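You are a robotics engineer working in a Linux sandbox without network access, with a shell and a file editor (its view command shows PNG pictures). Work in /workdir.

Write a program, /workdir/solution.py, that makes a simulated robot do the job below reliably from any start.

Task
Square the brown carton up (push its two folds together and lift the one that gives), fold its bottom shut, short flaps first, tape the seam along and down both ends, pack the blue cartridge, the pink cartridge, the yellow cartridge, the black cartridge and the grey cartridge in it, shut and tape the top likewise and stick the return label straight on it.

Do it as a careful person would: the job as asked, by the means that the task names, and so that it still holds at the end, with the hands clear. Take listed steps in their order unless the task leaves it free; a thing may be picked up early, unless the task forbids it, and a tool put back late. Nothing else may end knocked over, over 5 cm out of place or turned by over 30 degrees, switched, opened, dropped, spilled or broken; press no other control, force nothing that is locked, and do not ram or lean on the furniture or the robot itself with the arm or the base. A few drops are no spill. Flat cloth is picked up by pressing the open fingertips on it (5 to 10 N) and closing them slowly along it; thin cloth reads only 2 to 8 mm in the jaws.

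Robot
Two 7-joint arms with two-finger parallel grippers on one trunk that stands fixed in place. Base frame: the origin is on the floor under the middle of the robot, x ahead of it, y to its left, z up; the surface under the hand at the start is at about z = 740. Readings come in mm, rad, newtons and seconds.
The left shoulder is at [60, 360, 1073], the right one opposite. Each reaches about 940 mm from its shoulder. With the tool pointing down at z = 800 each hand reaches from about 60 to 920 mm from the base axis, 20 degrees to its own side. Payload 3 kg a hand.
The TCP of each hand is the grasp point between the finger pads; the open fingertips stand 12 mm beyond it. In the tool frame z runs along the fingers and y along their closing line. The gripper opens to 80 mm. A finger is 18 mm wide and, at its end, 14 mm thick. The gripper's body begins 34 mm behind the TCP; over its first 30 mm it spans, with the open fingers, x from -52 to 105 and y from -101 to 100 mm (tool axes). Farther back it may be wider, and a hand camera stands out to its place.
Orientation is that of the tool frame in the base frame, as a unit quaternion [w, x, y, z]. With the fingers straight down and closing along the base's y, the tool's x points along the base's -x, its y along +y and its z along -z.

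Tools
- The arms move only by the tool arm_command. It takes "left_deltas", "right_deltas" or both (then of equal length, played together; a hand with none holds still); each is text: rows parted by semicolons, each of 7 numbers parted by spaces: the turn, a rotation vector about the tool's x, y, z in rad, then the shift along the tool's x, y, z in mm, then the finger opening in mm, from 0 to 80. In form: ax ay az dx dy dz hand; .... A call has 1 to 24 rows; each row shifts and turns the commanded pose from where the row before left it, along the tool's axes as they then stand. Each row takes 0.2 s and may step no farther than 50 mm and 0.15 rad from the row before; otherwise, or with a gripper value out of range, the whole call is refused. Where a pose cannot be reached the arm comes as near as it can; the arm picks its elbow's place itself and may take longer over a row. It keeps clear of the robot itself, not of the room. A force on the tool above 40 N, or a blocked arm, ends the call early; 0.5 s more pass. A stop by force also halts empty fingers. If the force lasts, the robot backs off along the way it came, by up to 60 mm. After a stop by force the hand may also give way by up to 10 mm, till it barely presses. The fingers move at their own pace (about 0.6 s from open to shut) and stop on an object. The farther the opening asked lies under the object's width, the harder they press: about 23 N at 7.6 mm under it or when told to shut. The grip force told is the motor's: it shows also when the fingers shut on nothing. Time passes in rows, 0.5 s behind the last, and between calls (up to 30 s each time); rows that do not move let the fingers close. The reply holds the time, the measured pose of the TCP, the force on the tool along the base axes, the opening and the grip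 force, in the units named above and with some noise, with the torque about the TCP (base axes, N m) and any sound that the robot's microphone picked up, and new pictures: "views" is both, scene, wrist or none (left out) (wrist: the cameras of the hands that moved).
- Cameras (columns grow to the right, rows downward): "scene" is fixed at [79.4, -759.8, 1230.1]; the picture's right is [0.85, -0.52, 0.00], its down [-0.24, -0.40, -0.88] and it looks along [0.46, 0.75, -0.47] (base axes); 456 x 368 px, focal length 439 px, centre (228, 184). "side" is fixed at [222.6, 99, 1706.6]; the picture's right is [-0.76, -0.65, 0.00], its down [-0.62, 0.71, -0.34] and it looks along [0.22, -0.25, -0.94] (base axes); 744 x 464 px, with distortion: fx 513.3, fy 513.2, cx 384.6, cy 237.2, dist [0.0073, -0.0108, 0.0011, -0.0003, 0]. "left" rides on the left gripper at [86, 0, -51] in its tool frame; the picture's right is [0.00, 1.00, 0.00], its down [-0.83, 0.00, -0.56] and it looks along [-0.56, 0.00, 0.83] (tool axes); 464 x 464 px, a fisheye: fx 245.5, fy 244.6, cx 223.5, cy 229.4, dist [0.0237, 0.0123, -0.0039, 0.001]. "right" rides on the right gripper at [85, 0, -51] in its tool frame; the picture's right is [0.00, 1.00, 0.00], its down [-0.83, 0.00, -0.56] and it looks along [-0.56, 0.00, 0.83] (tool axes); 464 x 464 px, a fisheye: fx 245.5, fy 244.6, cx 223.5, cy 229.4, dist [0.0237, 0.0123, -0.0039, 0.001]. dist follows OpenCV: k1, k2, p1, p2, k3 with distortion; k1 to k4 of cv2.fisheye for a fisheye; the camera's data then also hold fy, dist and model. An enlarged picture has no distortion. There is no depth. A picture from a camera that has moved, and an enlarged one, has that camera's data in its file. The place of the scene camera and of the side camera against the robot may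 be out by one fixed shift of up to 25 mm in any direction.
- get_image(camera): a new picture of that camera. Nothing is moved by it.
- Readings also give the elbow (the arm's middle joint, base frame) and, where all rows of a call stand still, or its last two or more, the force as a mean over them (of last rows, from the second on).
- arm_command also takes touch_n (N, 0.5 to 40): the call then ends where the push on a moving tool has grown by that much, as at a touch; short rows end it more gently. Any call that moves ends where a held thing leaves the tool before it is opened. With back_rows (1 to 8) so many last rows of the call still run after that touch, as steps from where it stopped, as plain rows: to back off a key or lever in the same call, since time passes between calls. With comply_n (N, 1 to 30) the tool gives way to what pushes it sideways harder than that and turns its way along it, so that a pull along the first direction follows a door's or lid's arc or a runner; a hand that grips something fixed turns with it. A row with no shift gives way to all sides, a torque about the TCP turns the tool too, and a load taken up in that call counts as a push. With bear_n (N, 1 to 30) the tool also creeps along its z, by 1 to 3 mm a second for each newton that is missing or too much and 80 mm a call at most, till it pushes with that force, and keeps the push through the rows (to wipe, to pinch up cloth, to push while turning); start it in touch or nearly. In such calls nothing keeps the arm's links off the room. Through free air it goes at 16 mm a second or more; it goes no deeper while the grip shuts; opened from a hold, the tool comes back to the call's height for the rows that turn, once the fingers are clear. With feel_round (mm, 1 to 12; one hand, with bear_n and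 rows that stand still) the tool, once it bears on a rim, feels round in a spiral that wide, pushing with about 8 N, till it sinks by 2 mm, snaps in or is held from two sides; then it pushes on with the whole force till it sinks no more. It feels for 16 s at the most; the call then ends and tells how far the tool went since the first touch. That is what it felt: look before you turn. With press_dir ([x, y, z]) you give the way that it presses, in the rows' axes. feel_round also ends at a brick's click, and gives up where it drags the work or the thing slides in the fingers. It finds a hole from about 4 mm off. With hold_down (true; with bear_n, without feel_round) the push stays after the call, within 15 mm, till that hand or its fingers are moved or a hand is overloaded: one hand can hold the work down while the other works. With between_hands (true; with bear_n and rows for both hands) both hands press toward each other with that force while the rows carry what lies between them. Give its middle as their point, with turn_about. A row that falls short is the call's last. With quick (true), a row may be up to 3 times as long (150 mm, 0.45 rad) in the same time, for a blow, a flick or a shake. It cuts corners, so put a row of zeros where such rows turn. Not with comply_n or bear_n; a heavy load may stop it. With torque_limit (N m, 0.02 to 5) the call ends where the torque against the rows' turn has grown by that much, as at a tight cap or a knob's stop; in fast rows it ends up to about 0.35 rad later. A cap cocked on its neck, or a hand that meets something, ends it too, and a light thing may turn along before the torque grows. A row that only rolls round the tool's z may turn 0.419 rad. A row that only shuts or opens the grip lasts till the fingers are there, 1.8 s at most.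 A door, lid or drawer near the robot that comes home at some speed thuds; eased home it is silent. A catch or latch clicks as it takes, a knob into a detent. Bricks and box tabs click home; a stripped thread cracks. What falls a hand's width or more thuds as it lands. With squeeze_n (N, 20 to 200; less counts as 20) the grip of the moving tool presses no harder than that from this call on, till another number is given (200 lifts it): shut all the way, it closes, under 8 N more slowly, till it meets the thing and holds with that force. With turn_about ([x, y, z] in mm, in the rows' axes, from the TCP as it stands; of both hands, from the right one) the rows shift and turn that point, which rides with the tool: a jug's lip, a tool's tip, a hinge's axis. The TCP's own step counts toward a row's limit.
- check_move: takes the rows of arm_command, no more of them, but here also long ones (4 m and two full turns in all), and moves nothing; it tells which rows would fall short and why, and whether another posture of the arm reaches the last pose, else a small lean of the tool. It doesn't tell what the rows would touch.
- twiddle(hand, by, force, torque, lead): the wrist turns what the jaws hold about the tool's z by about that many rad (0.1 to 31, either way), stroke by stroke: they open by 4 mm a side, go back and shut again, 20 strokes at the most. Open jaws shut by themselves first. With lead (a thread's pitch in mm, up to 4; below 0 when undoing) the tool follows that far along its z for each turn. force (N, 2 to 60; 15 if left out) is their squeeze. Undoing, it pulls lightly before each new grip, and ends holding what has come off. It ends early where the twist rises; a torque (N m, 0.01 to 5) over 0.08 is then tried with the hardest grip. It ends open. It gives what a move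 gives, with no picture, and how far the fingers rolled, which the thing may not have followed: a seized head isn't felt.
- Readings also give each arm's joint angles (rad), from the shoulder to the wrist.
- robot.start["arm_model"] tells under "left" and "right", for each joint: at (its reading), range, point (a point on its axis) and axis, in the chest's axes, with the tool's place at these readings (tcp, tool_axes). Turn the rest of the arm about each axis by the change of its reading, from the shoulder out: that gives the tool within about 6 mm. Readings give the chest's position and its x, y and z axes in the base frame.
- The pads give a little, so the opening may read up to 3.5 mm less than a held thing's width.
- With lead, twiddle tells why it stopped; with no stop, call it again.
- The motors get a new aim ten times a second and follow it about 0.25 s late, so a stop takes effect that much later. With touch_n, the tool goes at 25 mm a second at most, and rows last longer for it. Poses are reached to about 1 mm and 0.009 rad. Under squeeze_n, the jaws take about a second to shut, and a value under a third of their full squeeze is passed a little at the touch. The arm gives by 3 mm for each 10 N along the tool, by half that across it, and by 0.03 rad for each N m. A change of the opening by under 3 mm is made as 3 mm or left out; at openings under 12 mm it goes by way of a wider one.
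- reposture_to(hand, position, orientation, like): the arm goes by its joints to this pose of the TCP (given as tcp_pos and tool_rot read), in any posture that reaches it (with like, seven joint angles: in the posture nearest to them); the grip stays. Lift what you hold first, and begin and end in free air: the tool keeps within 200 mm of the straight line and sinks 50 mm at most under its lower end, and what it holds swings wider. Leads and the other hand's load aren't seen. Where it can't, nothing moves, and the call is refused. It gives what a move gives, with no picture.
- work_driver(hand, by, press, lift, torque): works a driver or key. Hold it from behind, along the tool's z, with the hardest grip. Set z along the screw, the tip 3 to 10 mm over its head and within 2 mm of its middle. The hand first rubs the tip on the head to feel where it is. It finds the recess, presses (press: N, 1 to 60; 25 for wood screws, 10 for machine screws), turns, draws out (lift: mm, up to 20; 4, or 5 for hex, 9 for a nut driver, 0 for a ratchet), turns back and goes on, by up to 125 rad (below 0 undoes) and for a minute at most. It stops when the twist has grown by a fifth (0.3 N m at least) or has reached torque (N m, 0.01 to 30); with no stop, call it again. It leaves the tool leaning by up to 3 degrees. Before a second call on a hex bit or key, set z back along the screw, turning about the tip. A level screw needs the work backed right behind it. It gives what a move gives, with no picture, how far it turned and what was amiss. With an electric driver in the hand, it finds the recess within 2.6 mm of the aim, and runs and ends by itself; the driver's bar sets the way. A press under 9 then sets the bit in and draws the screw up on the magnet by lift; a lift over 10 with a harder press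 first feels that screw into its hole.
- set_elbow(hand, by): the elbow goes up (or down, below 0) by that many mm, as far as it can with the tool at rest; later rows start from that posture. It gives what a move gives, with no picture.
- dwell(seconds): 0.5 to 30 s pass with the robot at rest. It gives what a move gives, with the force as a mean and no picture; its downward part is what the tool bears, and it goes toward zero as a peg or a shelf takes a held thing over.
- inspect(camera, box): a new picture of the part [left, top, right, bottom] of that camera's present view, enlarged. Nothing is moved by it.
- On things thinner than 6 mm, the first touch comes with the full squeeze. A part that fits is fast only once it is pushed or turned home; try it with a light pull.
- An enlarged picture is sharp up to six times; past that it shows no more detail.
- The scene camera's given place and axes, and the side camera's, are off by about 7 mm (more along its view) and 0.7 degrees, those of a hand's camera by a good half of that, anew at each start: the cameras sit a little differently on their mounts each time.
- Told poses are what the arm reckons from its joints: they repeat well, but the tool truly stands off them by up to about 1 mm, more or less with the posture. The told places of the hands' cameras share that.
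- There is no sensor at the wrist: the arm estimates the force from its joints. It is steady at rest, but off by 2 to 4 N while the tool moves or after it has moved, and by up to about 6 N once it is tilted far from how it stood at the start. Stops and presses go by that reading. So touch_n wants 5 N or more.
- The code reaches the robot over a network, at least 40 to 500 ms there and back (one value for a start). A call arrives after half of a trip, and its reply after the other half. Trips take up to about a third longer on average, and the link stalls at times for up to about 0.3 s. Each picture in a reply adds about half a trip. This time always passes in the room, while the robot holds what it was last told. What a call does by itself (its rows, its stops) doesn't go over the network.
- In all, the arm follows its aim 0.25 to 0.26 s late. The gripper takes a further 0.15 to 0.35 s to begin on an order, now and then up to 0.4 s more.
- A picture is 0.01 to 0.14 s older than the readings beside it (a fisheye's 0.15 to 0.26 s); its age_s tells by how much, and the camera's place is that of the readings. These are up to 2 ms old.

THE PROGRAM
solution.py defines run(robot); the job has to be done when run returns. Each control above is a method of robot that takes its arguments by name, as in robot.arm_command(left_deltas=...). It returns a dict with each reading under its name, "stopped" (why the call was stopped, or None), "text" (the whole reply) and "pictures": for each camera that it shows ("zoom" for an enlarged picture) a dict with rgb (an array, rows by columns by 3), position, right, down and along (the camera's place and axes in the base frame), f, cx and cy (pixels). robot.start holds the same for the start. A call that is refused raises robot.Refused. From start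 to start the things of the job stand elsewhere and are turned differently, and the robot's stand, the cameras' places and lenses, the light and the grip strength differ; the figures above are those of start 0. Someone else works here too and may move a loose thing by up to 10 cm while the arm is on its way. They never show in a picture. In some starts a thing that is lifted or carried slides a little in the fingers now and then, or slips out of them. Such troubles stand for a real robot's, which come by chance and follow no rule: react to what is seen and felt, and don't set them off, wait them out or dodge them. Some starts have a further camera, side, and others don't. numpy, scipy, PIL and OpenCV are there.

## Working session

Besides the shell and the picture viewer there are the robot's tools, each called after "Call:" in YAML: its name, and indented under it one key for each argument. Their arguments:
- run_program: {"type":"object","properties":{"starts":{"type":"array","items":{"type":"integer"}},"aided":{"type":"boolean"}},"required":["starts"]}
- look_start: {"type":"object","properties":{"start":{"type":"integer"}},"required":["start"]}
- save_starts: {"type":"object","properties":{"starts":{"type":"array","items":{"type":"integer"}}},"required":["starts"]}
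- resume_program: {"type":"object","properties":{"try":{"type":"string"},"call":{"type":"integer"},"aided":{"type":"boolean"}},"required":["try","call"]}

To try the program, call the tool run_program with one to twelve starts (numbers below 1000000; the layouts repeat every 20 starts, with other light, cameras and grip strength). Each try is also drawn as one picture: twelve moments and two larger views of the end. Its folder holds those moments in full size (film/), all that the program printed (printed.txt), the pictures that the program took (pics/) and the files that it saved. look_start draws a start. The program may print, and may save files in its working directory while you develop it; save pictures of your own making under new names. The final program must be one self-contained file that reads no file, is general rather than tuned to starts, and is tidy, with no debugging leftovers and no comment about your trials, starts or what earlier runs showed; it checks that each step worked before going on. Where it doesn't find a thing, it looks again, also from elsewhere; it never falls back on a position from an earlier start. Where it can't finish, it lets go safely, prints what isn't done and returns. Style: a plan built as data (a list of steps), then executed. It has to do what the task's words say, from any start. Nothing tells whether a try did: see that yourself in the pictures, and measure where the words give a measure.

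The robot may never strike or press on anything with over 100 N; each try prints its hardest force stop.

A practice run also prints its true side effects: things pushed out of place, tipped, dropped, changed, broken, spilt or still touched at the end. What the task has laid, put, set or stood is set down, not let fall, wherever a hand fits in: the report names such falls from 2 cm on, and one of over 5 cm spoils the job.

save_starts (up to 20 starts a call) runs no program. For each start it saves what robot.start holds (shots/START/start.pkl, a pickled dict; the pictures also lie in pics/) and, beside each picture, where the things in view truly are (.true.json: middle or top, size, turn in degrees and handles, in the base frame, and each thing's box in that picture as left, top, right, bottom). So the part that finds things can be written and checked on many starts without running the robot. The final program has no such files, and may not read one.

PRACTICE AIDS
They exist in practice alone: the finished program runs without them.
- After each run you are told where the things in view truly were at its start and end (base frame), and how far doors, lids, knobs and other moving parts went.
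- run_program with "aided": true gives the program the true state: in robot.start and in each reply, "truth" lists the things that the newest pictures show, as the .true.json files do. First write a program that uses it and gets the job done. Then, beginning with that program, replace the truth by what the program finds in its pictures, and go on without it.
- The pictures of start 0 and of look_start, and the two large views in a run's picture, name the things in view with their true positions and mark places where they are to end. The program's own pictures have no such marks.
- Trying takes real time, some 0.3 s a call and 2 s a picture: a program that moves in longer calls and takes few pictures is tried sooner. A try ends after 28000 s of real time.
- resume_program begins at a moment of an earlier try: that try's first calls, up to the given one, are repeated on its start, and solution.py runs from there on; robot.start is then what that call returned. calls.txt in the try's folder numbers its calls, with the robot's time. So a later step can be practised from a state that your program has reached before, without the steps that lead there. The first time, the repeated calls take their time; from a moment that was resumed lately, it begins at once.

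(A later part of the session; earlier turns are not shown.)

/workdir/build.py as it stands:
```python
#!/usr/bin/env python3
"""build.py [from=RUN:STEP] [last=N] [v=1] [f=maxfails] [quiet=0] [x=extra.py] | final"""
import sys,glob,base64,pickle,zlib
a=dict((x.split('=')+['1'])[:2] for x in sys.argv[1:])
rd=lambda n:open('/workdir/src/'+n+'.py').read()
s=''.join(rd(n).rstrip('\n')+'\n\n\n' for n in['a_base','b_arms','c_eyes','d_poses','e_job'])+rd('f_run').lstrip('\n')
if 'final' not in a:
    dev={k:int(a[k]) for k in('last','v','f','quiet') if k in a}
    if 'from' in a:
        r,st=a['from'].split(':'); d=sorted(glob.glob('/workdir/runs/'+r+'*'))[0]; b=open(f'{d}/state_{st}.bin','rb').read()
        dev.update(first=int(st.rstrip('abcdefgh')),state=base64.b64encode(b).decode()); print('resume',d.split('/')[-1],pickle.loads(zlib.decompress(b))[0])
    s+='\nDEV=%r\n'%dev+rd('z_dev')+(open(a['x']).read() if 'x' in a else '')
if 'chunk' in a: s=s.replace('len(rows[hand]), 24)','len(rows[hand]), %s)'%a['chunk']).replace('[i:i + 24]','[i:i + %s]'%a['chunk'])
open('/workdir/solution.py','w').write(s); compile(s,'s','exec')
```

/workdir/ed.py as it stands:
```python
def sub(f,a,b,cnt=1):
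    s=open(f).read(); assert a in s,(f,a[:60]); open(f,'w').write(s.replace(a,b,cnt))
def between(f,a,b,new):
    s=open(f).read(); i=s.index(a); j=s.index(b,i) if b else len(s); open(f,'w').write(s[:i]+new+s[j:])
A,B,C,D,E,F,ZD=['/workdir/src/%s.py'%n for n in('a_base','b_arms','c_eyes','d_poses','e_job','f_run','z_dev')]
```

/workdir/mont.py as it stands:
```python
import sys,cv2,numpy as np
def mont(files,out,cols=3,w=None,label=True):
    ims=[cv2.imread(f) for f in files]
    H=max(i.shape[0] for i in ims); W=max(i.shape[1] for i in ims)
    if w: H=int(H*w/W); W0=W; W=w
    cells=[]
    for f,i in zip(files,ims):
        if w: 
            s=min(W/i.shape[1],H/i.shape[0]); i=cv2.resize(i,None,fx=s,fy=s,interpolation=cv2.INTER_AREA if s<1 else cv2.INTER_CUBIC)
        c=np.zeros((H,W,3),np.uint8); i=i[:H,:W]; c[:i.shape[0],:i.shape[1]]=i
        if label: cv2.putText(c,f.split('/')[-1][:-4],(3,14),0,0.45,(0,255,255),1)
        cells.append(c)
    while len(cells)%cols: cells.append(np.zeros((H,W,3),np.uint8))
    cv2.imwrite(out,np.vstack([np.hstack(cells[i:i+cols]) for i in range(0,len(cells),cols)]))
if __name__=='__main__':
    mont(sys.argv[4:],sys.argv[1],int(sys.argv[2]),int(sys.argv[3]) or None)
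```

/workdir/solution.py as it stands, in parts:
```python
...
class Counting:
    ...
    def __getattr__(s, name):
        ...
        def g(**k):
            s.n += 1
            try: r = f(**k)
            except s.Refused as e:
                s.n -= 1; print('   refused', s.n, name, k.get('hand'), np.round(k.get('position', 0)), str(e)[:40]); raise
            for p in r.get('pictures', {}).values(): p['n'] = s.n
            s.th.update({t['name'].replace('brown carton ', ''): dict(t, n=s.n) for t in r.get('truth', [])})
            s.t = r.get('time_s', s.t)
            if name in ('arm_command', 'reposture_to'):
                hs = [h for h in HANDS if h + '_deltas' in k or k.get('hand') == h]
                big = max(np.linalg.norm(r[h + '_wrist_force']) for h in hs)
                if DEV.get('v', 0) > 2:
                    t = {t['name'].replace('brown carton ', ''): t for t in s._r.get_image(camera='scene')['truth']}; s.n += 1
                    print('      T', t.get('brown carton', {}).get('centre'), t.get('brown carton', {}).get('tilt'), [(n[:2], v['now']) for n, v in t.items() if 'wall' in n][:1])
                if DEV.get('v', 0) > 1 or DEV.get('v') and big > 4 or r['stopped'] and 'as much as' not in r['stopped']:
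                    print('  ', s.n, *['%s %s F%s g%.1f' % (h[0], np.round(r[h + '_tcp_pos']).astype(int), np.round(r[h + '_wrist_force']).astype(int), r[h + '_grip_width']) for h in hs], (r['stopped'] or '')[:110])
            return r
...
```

Call:
resume_program:
  try: "091_start31"
  call: 220
  aided: true

```text
start 31: the program ran to its end; ended at 561 s after 38 calls; force stops 0; side effects: return gun is still touched; picture: runs/093_start31/film.png
truly, at the start (base frame, mm): brown carton middle [449.0, -223.0, 742.0], turned -69.0 degrees; blue cartridge middle [376.0, -25.0, 764.0], turned -85.0 degrees; brown carton inside top [408.0, -239.0, 818.0], turned -69.0 degrees; pink cartridge middle [432.0, -22.0, 764.0], turned -90.0 degrees; yellow cartridge middle [488.0, -20.0, 764.0], turned -86.0 degrees; black cartridge middle [544.0, -17.0, 764.0], turned -84.0 degrees; grey cartridge middle [599.0, -15.0, 764.0], turned -89.0 degrees; return label middle [458.0, 146.0, 815.0], turned -95.0 degrees; label feeder middle [491.0, 143.0, 777.0], turned -95.0 degrees; brown carton back wall middle [504.0, -362.0, 751.0], turned to 178.0 degrees (shut 90.0, open 0.0); brown carton back bottom flap middle [421.0, -395.0, 751.0], turned to 0.0 degrees (shut 90.0, open 0.0); brown carton left wall middle [436.0, -190.0, 748.0], turned to 2.0 degrees (shut 90.0, open 0.0); brown carton back top flap middle [587.0, -330.0, 751.0], turned to 0.0 degrees (shut 90.0, open 0.0); brown carton front bottom flap middle [367.0, -255.0, 742.0], turned to 0.0 degrees (shut 90.0, open 0.0); brown carton front top flap middle [532.0, -190.0, 742.0], turned to 0.0 degrees (shut 90.0, open 0.0); brown carton left bottom flap middle [357.0, -221.0,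 748.0], turned to 0.0 degrees (shut 90.0, open 0.0)
truly, at the end (base frame, mm): brown carton middle [389.0, -269.0, 866.0], turned -141.0 degrees; blue cartridge middle [376.0, -25.0, 764.0], turned -85.0 degrees; brown carton inside top [437.0, -328.0, 911.0], turned -141.0 degrees; pink cartridge middle [432.0, -22.0, 764.0], turned -90.0 degrees; yellow cartridge middle [488.0, -20.0, 764.0], turned -86.0 degrees; black cartridge middle [544.0, -17.0, 764.0], turned -84.0 degrees; grey cartridge middle [599.0, -15.0, 764.0], turned -89.0 degrees; return label middle [458.0, 146.0, 815.0], turned -95.0 degrees; green tape gun middle [580.0, -627.0, 1069.0], turned -3.0 degrees; brown carton back wall middle [482.0, -391.0, 866.0], turned to 91.9 degrees (shut 90.0, open 0.0); brown carton back bottom flap middle [458.0, -361.0, 917.0], turned to 90.0 degrees (shut 90.0, open 0.0); brown carton right bottom flap middle [378.0, -377.0, 913.0], turned to 90.0 degrees (shut 90.0, open 0.0); brown carton right wall middle [348.0, -400.0, 866.0], turned to 88.1 degrees (shut 90.0, open 0.0); green two-by-four brick middle [601.0, 550.0, 752.0], turned 91.0 degrees; brown carton back top flap middle [481.0, -391.0, 778.0], turned to 0.5 degrees (shut 90.0, open 0.0); brown carton left bottom flap middle [492.0, -283.0, 913.0], turned to 90.0 degrees (shut 90.0, open 0.0)
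truly, parts that move: brown carton back wall turns from 90 (shut) to 0 (open) degrees: 178 at the start, 91.9 to 178 on the way, 91.9 at the end; brown carton back bottom flap turns from 90 (shut) to 0 (open) degrees: 0 at the start, 0 to 90 on the way, 90 at the end; brown carton left wall turns from 90 (shut) to 0 (open) degrees: 2 at the start, 2 to 88.1 on the way, 88.1 at the end; brown carton back top flap turns from 90 (shut) to 0 (open) degrees: 0 at the start, 0 to 0.5 on the way, 0.5 at the end; brown carton front bottom flap turns from 90 (shut) to 0 (open) degrees: 0 at the start, 0 to 90.3 on the way, 90.3 at the end; brown carton front top flap turns from 90 (shut) to 0 (open) degrees: 0 at the start, 0 to 0 on the way, 0 at the end; brown carton left bottom flap turns from 90 (shut) to 0 (open) degrees: 0 at the start, 0 to 90 on the way, 90 at the end; brown carton right bottom flap turns from 90 (shut) to 0 (open) degrees: 90 at the start, 90 to 90 on the way, 90 at the end
40 1069] F[ 2  0 -2] g45.1 
   249 r [ 480 -620 1070] F[ 0 -1 -2] g45.1 
   250 r [ 550 -645 1070] F[-2  0 -1] g45.1 
   251 r [ 550 -644  940] F[-1  0  0] g80.1 
    252 gun (494 -642 -3) err -0.7 -0.5 0.3
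   253 r [ 548 -644  820] F[0 0 0] g45.1 
   254 r [ 548 -644  770] F[-1  0 -1] g45.1 
   255 r [ 548 -644  770] F[ 0  0 -2] g21.9 
   256 r [ 547 -644  800] F[-1  0 -5] g21.9 
   257 r [ 548 -644 1070] F[ 1  0 -6] g21.9 
    258 droop 0.7 true 0.4 c [-31.2  18.9   1.4] grasp 54.0
                                                                                                                                                                                                                                                                                                                                                                                                                                                                                                                                                                                                                                                                                                                                                                                                                                                                                                                                                                                                                                                                                                                                                                                                                                                                                                                                                                                                                                                                                                                                                                                                                                                                                                                                                                                                                                                                                                                                                                                                                                                                                
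END t560
```

```bash
cd /workdir; grep -v '^ *$' runs/093_start31/printed.txt | cut -c1-110 | sed -n 10,32p; ./build.py final
```

```text
    229 OVERTURNED (389 -774 69) err -5.2 -0.4 0.1
   230 r [ 469 -640 1070] F[-1 -1  0] g80.1 
   231 r [ 408 -724 1070] F[-1  0 -2] g80.1 
   232 r [ 409 -724  941] F[-1  1  0] g80.1 
    233 gun NOT FOUND ([437.0, -696.0, 767.0])
    233 OVERTURNED (390 -770 69) err -1.3 -0.0 0.3
   234 r [ 376 -810  810] F[-1  0 -1] g45.1 
   235 r [ 375 -810  760] F[-2  0 -1] g45.1 
   236 r [ 375 -810  760] F[-2 -1  0] g21.9 
   237 r [ 375 -810 1040] F[ 1  0 -6] g21.9 
   238 r [ 375 -810 1040] F[ 1  0 -6] g21.9 
   239 r [ 375 -810 1247] F[ 1  0 -6] g21.9 
   240 r [ 631 -628 1247] F[-2 -2 -6] g21.9 
   241 r [ 686 -652 1050] F[-1 -2 -6] g21.9 
   242 r [ 603 -647 1012] F[ 1 -1  2] g21.9 
   243 r [ 457 -641  848] F[ 1 -2  0] g21.9 
   244 r [ 446 -640  782] F[ 0 -2 -1] g21.9 
   245 r [ 446 -640  767] F[-1 -2 -3] g21.9 stopped in row 7 (right hand): the force on the tool changed by as
   246 r [ 446 -639  766] F[ 1 -2 -2] g45.1 
   247 r [ 446 -640  816] F[-1 -1 -2] g45.1 
   248 r [ 446 -640 1069] F[ 2  0 -2] g45.1 
   249 r [ 480 -620 1070] F[ 0 -1 -2] g45.1 
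   250 r [ 550 -645 1070] F[-2  0 -1] g45.1 
```

Call:
run_program:
  starts: [27,34]

```text
start 27: the program ran to its end; ended at 1434 s after 642 calls; force stops 0; side effects: none; picture: runs/094_start27/film.png
truly, at the start (base frame, mm): brown carton middle [558.0, -221.0, 742.0], turned -83.0 degrees; blue cartridge middle [457.0, 18.0, 764.0], turned -92.0 degrees; brown carton inside top [514.0, -226.0, 818.0], turned -83.0 degrees; pink cartridge middle [513.0, 14.0, 764.0], turned -97.0 degrees; yellow cartridge middle [569.0, 10.0, 764.0], turned -93.0 degrees; black cartridge middle [625.0, 7.0, 764.0], turned -91.0 degrees; grey cartridge middle [681.0, 3.0, 764.0], turned -96.0 degrees; return label middle [565.0, 171.0, 815.0], turned -87.0 degrees; label feeder middle [598.0, 172.0, 777.0], turned -87.0 degrees; brown carton front top flap middle [646.0, -210.0, 742.0], turned to 0.0 degrees (shut 90.0, open 0.0); brown carton left wall middle [554.0, -186.0, 748.0], turned to 2.0 degrees (shut 90.0, open 0.0); brown carton left top flap middle [638.0, -176.0, 748.0], turned to 0.0 degrees (shut 90.0, open 0.0); brown carton back wall middle [576.0, -370.0, 751.0], turned to 178.0 degrees (shut 90.0, open 0.0); brown carton back top flap middle [664.0, -359.0, 751.0], turned to 0.0 degrees (shut 90.0, open 0.0); brown carton front bottom flap middle [470.0, -232.0, 742.0], turned to 0.0 degrees (shut 90.0, open 0.0); brown carton left bottom flap middle [469.0, -196.0, 748.0], turned to 0.0 degrees (shut 90.0, open 0.0)
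truly, at the end (base frame, mm): brown carton middle [554.0, -315.0, 792.0], turned -109.0 degrees; blue cartridge middle [424.0, -278.0, 767.0], turned 71.0 degrees; brown carton inside top [482.0, -290.0, 748.0], turned -109.0 degrees; pink cartridge middle [538.0, -314.0, 765.0], turned 71.0 degrees; yellow cartridge middle [515.0, -307.0, 765.0], turned 71.0 degrees; black cartridge middle [492.0, -300.0, 765.0], turned 71.0 degrees; grey cartridge middle [468.0, -293.0, 767.0], turned 71.0 degrees; return label middle [442.0, -272.0, 845.0], turned 161.0 degrees; green tape gun middle [539.0, -550.0, 769.0], turned -18.0 degrees; brown carton right top flap middle [455.0, -362.0, 839.0], turned to 89.9 degrees (shut 90.0, open 0.0); brown carton right wall middle [444.0, -399.0, 792.0], turned to 87.8 degrees (shut 90.0, open 0.0); label feeder middle [598.0, 172.0, 777.0], turned -87.0 degrees; green two-by-four brick middle [651.0, 600.0, 752.0], turned 91.0 degrees; brown carton front top flap middle [518.0, -303.0, 843.0], turned to 90.0 degrees (shut 90.0, open 0.0); brown carton back top flap middle [443.0, -283.0, 843.0], turned to 90.2 degrees (shut 90.0, open 0.0); blue two-by-two brick middle [711.0, 583.0, 752.0], turned -92.0 degrees
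truly, parts that move: brown carton front top flap turns from 90 (shut) to 0 (open) degrees: 0 at the start, -141.7 to 90.2 on the way, 90 at the end; brown carton left wall turns from 90 (shut) to 0 (open) degrees: 2 at the start, 2 to 100.3 on the way, 87.8 at the end; brown carton left top flap turns from 90 (shut) to 0 (open) degrees: 0 at the start, 0 to 145.2 on the way, 89.9 at the end; brown carton back wall turns from 90 (shut) to 0 (open) degrees: 178 at the start, 45 to 178 on the way, 92.2 at the end; brown carton back top flap turns from 90 (shut) to 0 (open) degrees: 0 at the start, -138.7 to 90.3 on the way, 90.2 at the end; brown carton front bottom flap turns from 90 (shut) to 0 (open) degrees: 0 at the start, 0 to 90.3 on the way, 90 at the end; brown carton left bottom flap turns from 90 (shut) to 0 (open) degrees: 0 at the start, 0 to 150.8 on the way, 89.7 at the end; brown carton back bottom flap turns from 90 (shut) to 0 (open) degrees: 0 at the start, -2 to 90.3 on the way, 90 at the end
Could not stand the carton bottom up: the carton did not slide along
Could not pack the grey cartridge: stopped in row 5 (right hand): the held thing left the tool; the commanded pose is now the measured one
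The carton is packed, taped and labelled.

start 34: the program ran to its end; ended at 655 s after 334 calls; force stops 0; side effects: none; picture: runs/094_start34/film.png
truly, at the start (base frame, mm): brown carton middle [538.0, -163.0, 742.0], turned -88.0 degrees; blue cartridge middle [462.0, 34.0, 764.0], turned -87.0 degrees; brown carton inside top [493.0, -164.0, 818.0], turned -88.0 degrees; pink cartridge middle [518.0, 35.0, 764.0], turned -92.0 degrees; yellow cartridge middle [574.0, 36.0, 764.0], turned -88.0 degrees; black cartridge middle [630.0, 36.0, 764.0], turned -86.0 degrees; grey cartridge middle [686.0, 37.0, 764.0], turned -91.0 degrees; return label middle [570.0, 178.0, 815.0], turned -71.0 degrees; label feeder middle [601.0, 189.0, 777.0], turned -71.0 degrees; brown carton left wall middle [536.0, -127.0, 748.0], turned to 2.0 degrees (shut 90.0, open 0.0); brown carton left bottom flap middle [451.0, -131.0, 748.0], turned to 0.0 degrees (shut 90.0, open 0.0); brown carton back wall middle [544.0, -312.0, 751.0], turned to 178.0 degrees (shut 90.0, open 0.0); brown carton front bottom flap middle [449.0, -166.0, 742.0], turned to 0.0 degrees (shut 90.0, open 0.0); brown carton back bottom flap middle [455.0, -316.0, 751.0], turned to 0.0 degrees (shut 90.0, open 0.0); brown carton left top flap middle [621.0, -124.0, 748.0], turned to 0.0 degrees (shut 90.0, open 0.0); brown carton front top flap middle [626.0, -159.0, 742.0], turned to 0.0 degrees (shut 90.0, open 0.0)
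truly, at the end (base frame, mm): brown carton middle [444.0, -263.0, 866.0], turned -149.0 degrees; blue cartridge middle [462.0, 34.0, 764.0], turned -87.0 degrees; pink cartridge middle [518.0, 35.0, 764.0], turned -92.0 degrees; yellow cartridge middle [574.0, 36.0, 764.0], turned -88.0 degrees; black cartridge middle [630.0, 36.0, 764.0], turned -86.0 degrees; grey cartridge middle [686.0, 37.0, 764.0], turned -91.0 degrees; return label middle [570.0, 178.0, 815.0], turned -71.0 degrees; brown carton right bottom flap middle [419.0, -369.0, 914.0], turned to 89.6 degrees (shut 90.0, open 0.0); brown carton back bottom flap middle [502.0, -371.0, 940.0], turned to 52.7 degrees (shut 90.0, open 0.0); brown carton right wall middle [385.0, -388.0, 866.0], turned to 87.4 degrees (shut 90.0, open 0.0); brown carton back wall middle [518.0, -397.0, 866.0], turned to 92.6 degrees (shut 90.0, open 0.0); brown carton front bottom flap middle [460.0, -289.0, 940.0], turned to 53.0 degrees (shut 90.0, open 0.0); label feeder middle [601.0, 189.0, 777.0], turned -71.0 degrees; brown carton right top flap middle [385.0, -388.0, 782.0], turned to -0.0 degrees (shut 90.0, open 0.0); brown carton back top flap middle [517.0, -397.0, 778.0], turned to 1.1 degrees (shut 90.0, open 0.0); brown carton left bottom flap middle [543.0, -291.0, 914.0], turned to 88.8 degrees (shut 90.0, open 0.0)
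truly, parts that move: brown carton left wall turns from 90 (shut) to 0 (open) degrees: 2 at the start, 2 to 99.5 on the way, 87.4 at the end; brown carton left bottom flap turns from 90 (shut) to 0 (open) degrees: 0 at the start, 0 to 148.1 on the way, 88.8 at the end; brown carton back wall turns from 90 (shut) to 0 (open) degrees: 178 at the start, 45 to 178 on the way, 92.6 at the end; brown carton front bottom flap turns from 90 (shut) to 0 (open) degrees: 0 at the start, 0 to 90.3 on the way, 53 at the end; brown carton back bottom flap turns from 90 (shut) to 0 (open) degrees: 0 at the start, -2 to 90.3 on the way, 52.7 at the end; brown carton left top flap turns from 90 (shut) to 0 (open) degrees: 0 at the start, 0 to 0 on the way, 0 at the end; brown carton front top flap turns from 90 (shut) to 0 (open) degrees: 0 at the start, -1 to 0.9 on the way, -0.6 at the end; brown carton back top flap turns from 90 (shut) to 0 (open) degrees: 0 at the start, 0 to 2.1 on the way, 1.1 at the end
Could not tape the bottom: the gun has slipped
Could not tape the bottom: stopped (right hand): the held thing left the tool; the commanded pose is now the measured one
Could not take the tape gun for the bottom: stopped in row 4 (right hand): the held thing left the tool; the commanded pose is now the measured one
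Could not take the tape gun for the bottom: the tape gun is not to be seen
Could not take the tape gun for the bottom: the tape gun is not to be seen
Could not take the tape gun for the bottom: the tape gun is not to be seen
Not done: take the tape gun for the bottom; tape the bottom; put the tape gun back after the bottom; check the tape on the bottom; turn the carton over; spread the long top flaps; pack the blue cartridge; pack the pink cartridge; pack the yellow cartridge; pack the black cartridge; pack the grey cartridge; fold the short top flaps; fold the long top flaps; take the tape gun for the top; tape the top; put the tape gun back after the top; check the tape on the top; lay the label on the carton; press the label down; take the hands clear
```

View /workdir/runs/094_start34/film.png

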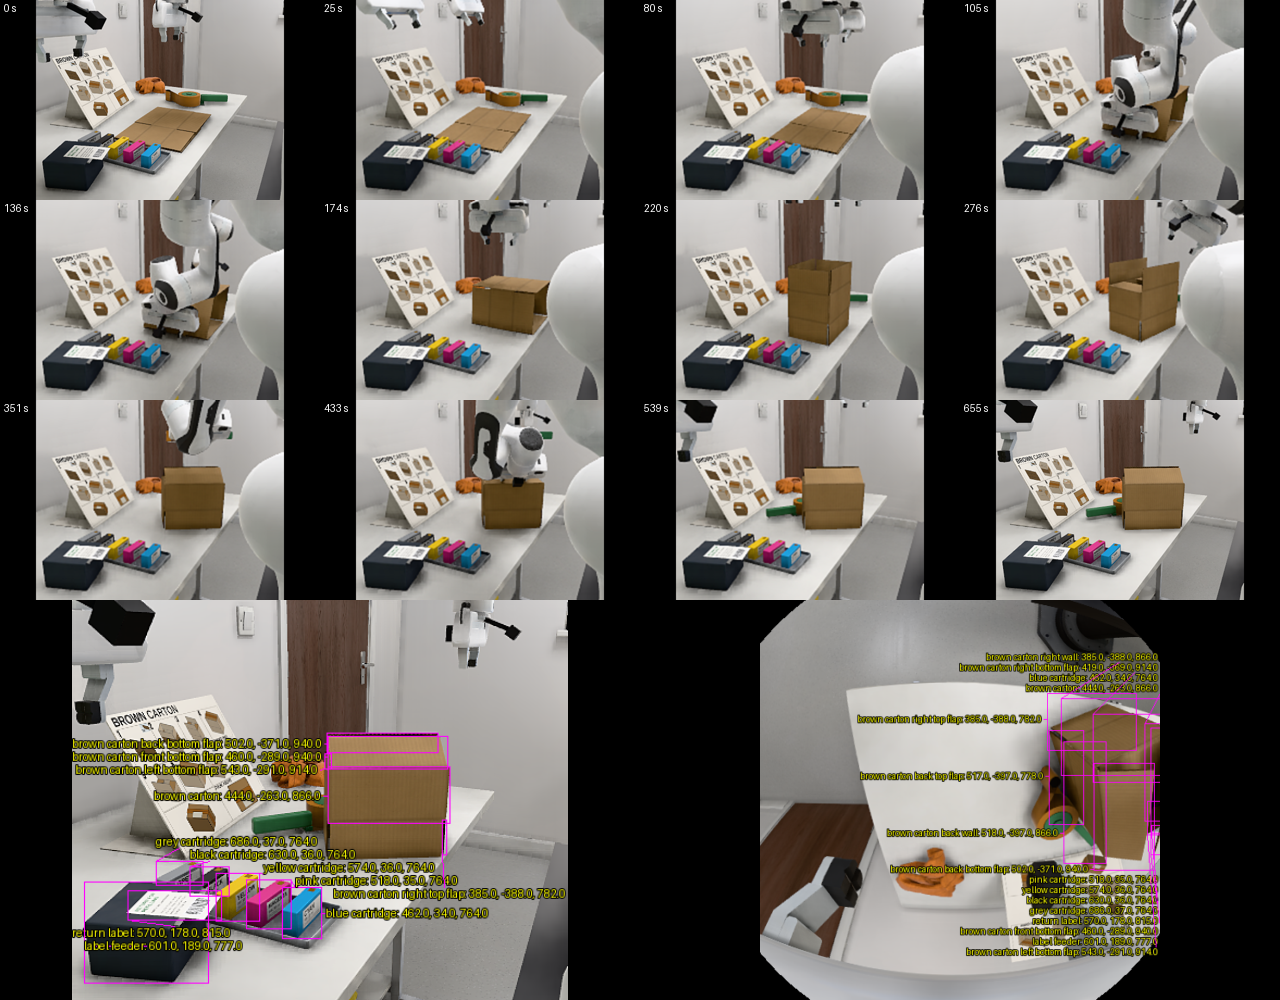

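```bash
cd /workdir; sed -n '185,290p' runs/094_start34/calls.txt | cut -c1-170; ls runs/094_start34/pics | tr '\n' ' ' | cut -c1-100; ls runs/094_start34
```

```text
185 403.4 s arm_command
186 403.5 s get_image
187 403.8 s get_image
188 408.0 s reposture_to
189 409.8 s reposture_to
190 411.2 s arm_command
191 411.4 s get_image
192 413.2 s arm_command
193 415.9 s arm_command
194 418.1 s arm_command
195 419.6 s arm_command
196 421.8 s arm_command
197 421.9 s get_image
198 424.7 s reposture_to
199 427.2 s reposture_to
200 429.6 s arm_command
201 433.0 s arm_command
202 434.4 s arm_command
203 436.4 s reposture_to
204 437.9 s arm_command
205 439.5 s arm_command
206 441.6 s arm_command
207 443.0 s arm_command
208 445.4 s reposture_to
209 447.4 s reposture_to
210 449.5 s reposture_to
211 452.7 s reposture_to
212 454.8 s reposture_to
213 456.4 s arm_command
214 456.6 s get_image
215 456.8 s get_image
216 461.1 s reposture_to
217 462.9 s reposture_to
218 464.4 s arm_command
219 464.5 s get_image
220 466.4 s arm_command
221 468.4 s reposture_to
222 469.9 s arm_command
223 470.0 s get_image
224 472.3 s arm_command
225 474.9 s arm_command
226 477.0 s arm_command
227 482.4 s arm_command
228 484.1 s arm_command
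229 486.3 s arm_command
230 488.3 s reposture_to
231 491.1 s reposture_to
232 492.5 s arm_command
233 494.9 s arm_command
234 497.0 s arm_command
235 501.5 s reposture_to
236 504.7 s reposture_to
237 506.8 s reposture_to
238 508.4 s arm_command
239 508.5 s get_image
240 508.8 s get_image
241 510.5 s reposture_to
242 511.6 s reposture_to
243 512.5 s arm_command
244 512.6 s get_image
245 512.9 s get_image
246 516.2 s reposture_to
247 518.4 s reposture_to
248 520.8 s arm_command
249 522.9 s arm_command
250 525.7 s arm_command
251 527.2 s arm_command
252 528.6 s arm_command
253 530.9 s reposture_to
254 532.8 s reposture_to
255 534.0 s arm_command
256 534.2 s get_image
257 534.4 s get_image
258 538.8 s reposture_to
259 540.4 s reposture_to
260 541.9 s arm_command
261 542.0 s get_image
262 544.0 s arm_command
263 545.4 s reposture_to
264 546.8 s arm_command
265 547.0 s get_image
266 549.0 s arm_command
267 551.2 s reposture_to
268 552.6 s arm_command
269 552.8 s get_image
270 555.0 s arm_command
271 557.5 s reposture_to
272 559.0 s arm_command
273 559.1 s get_image
274 561.2 s arm_command
275 563.4 s reposture_to
276 565.0 s arm_command
277 565.2 s get_image
278 567.9 s arm_command
279 570.3 s reposture_to
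280 573.4 s reposture_to
281 575.4 s reposture_to
282 576.3 s arm_command
283 576.4 s get_image
284 576.6 s get_image
285 580.5 s reposture_to
286 582.2 s reposture_to
287 583.6 s arm_command
288 583.8 s get_image
289 585.8 s arm_command
290 587.7 s reposture_to
000_left.json 000_left.png 000_right.json 000_right.png 000_scene.json 000_scene.png 000_side.json 0
calls.txt
film
film.png
pics
printed.txt
solution.py
```

```bash
cd /workdir; ls runs/094_start34/pics/*.png | xargs -n1 basename | tr '\n' ' '; sed -n '160,186p' runs/094_start34/calls.txt | tr '\n' ';'
```

```text
000_left.png 000_right.png 000_scene.png 000_side.png 006_left.png 007_right.png 012_left.png 013_right.png 018_left.png 019_right.png 024_left.png 025_right.png 030_left.png 031_right.png 046_left.png 047_right.png 066_left.png 067_right.png 093_left.png 094_right.png 107_left.png 108_right.png 126_left.png 127_right.png 139_left.png 140_right.png 153_left.png 154_right.png 167_left.png 168_right.png 180_left.png 181_right.png 186_right.png 192_right.png 201_right.png 209_right.png 221_left.png 222_right.png 227_right.png 233_right.png 252_left.png 253_right.png 257_right.png 261_right.png 279_left.png 280_right.png 284_left.png 285_right.png 296_left.png 297_right.png 302_right.png 306_right.png 310_right.png 314_right.png 318_right.png 325_left.png 326_right.png 330_right.png 334_right.png 338_right.png 343_right.png 347_right.png 353_left.png 354_right.png 358_right.png 362_right.png 367_right.png 371_right.png 375_right.png 160 346.1 s get_image;161 348.2 s reposture_to;162 350.6 s reposture_to;163 352.2 s arm_command;164 355.6 s arm_command;165 357.2 s arm_command;166 359.5 s reposture_to;167 361.5 s reposture_to;168 361.6 s get_image;169 363.5 s arm_command;170 365.5 s reposture_to;171 367.7 s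 reposture_to;172 369.1 s arm_command;173 371.6 s reposture_to;174 373.5 s reposture_to;175 373.6 s get_image;176 375.4 s arm_command;177 387.0 s arm_command;178 389.8 s arm_command;179 391.9 s arm_command;180 393.3 s arm_command;181 395.6 s arm_command;182 397.0 s reposture_to;183 400.1 s reposture_to;184 402.1 s reposture_to;185 403.4 s arm_command;186 403.5 s get_image;
```

```bash
cd /workdir; P=runs/094_start34/pics; python3 mont.py m.png 4 340 $P/186_right.png $P/192_right.png $P/201_right.png $P/209_right.png $P/227_right.png $P/233_right.png $P/257_right.png $P/261_right.png $P/279_left.png $P/280_right.png $P/302_right.png $P/310_right.png
```

```text
(no output)
```

View /workdir/m.png

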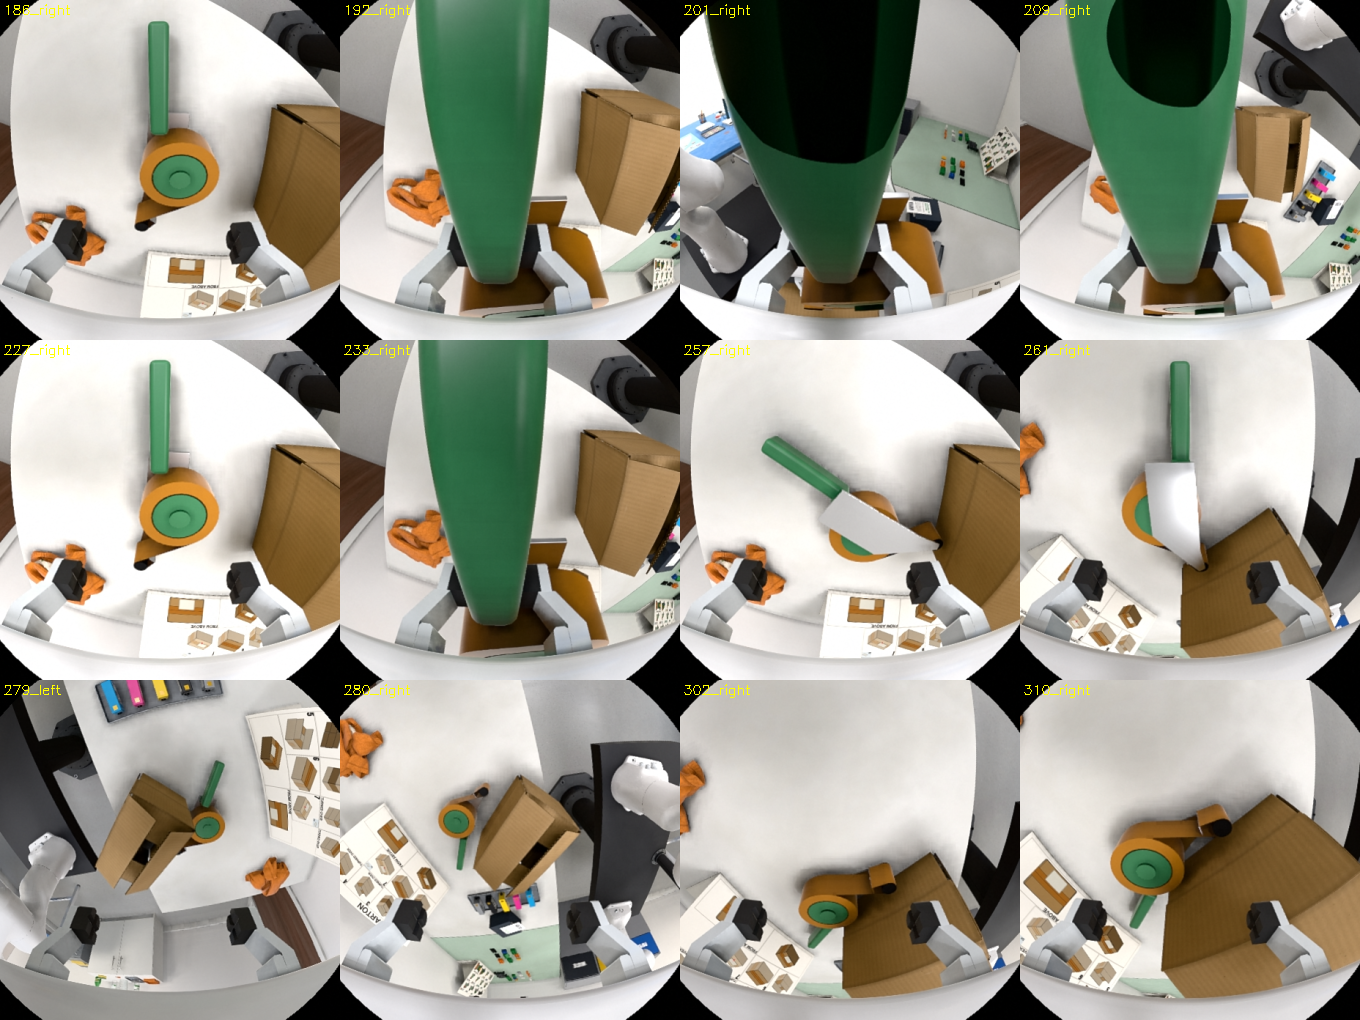

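```bash
cd /workdir; python3 - <<'E'
from ed import *
sub(ZD,"""'%s %s F%s g%.1f' % (h[0], np.round(r[h + '_tcp_pos']).astype(int), np.round(r[h + '_wrist_force']).astype(int), r[h + '_grip_width']) for h in hs]""",
"""'%s %s F%s g%.1f%s' % (h[0], np.round(r[h + '_tcp_pos']).astype(int), np.round(r[h + '_wrist_force']).astype(int), r[h + '_grip_width'], '/%.0f' % r[h + '_finger_force'] if r[h + '_finger_force'] > 3 else '') for h in hs], 'RP' if name == 'reposture_to' else ''""")
E
cp solution.py old/final_094.py; ./build.py v=2 f=6
```

```text
(no output)
```

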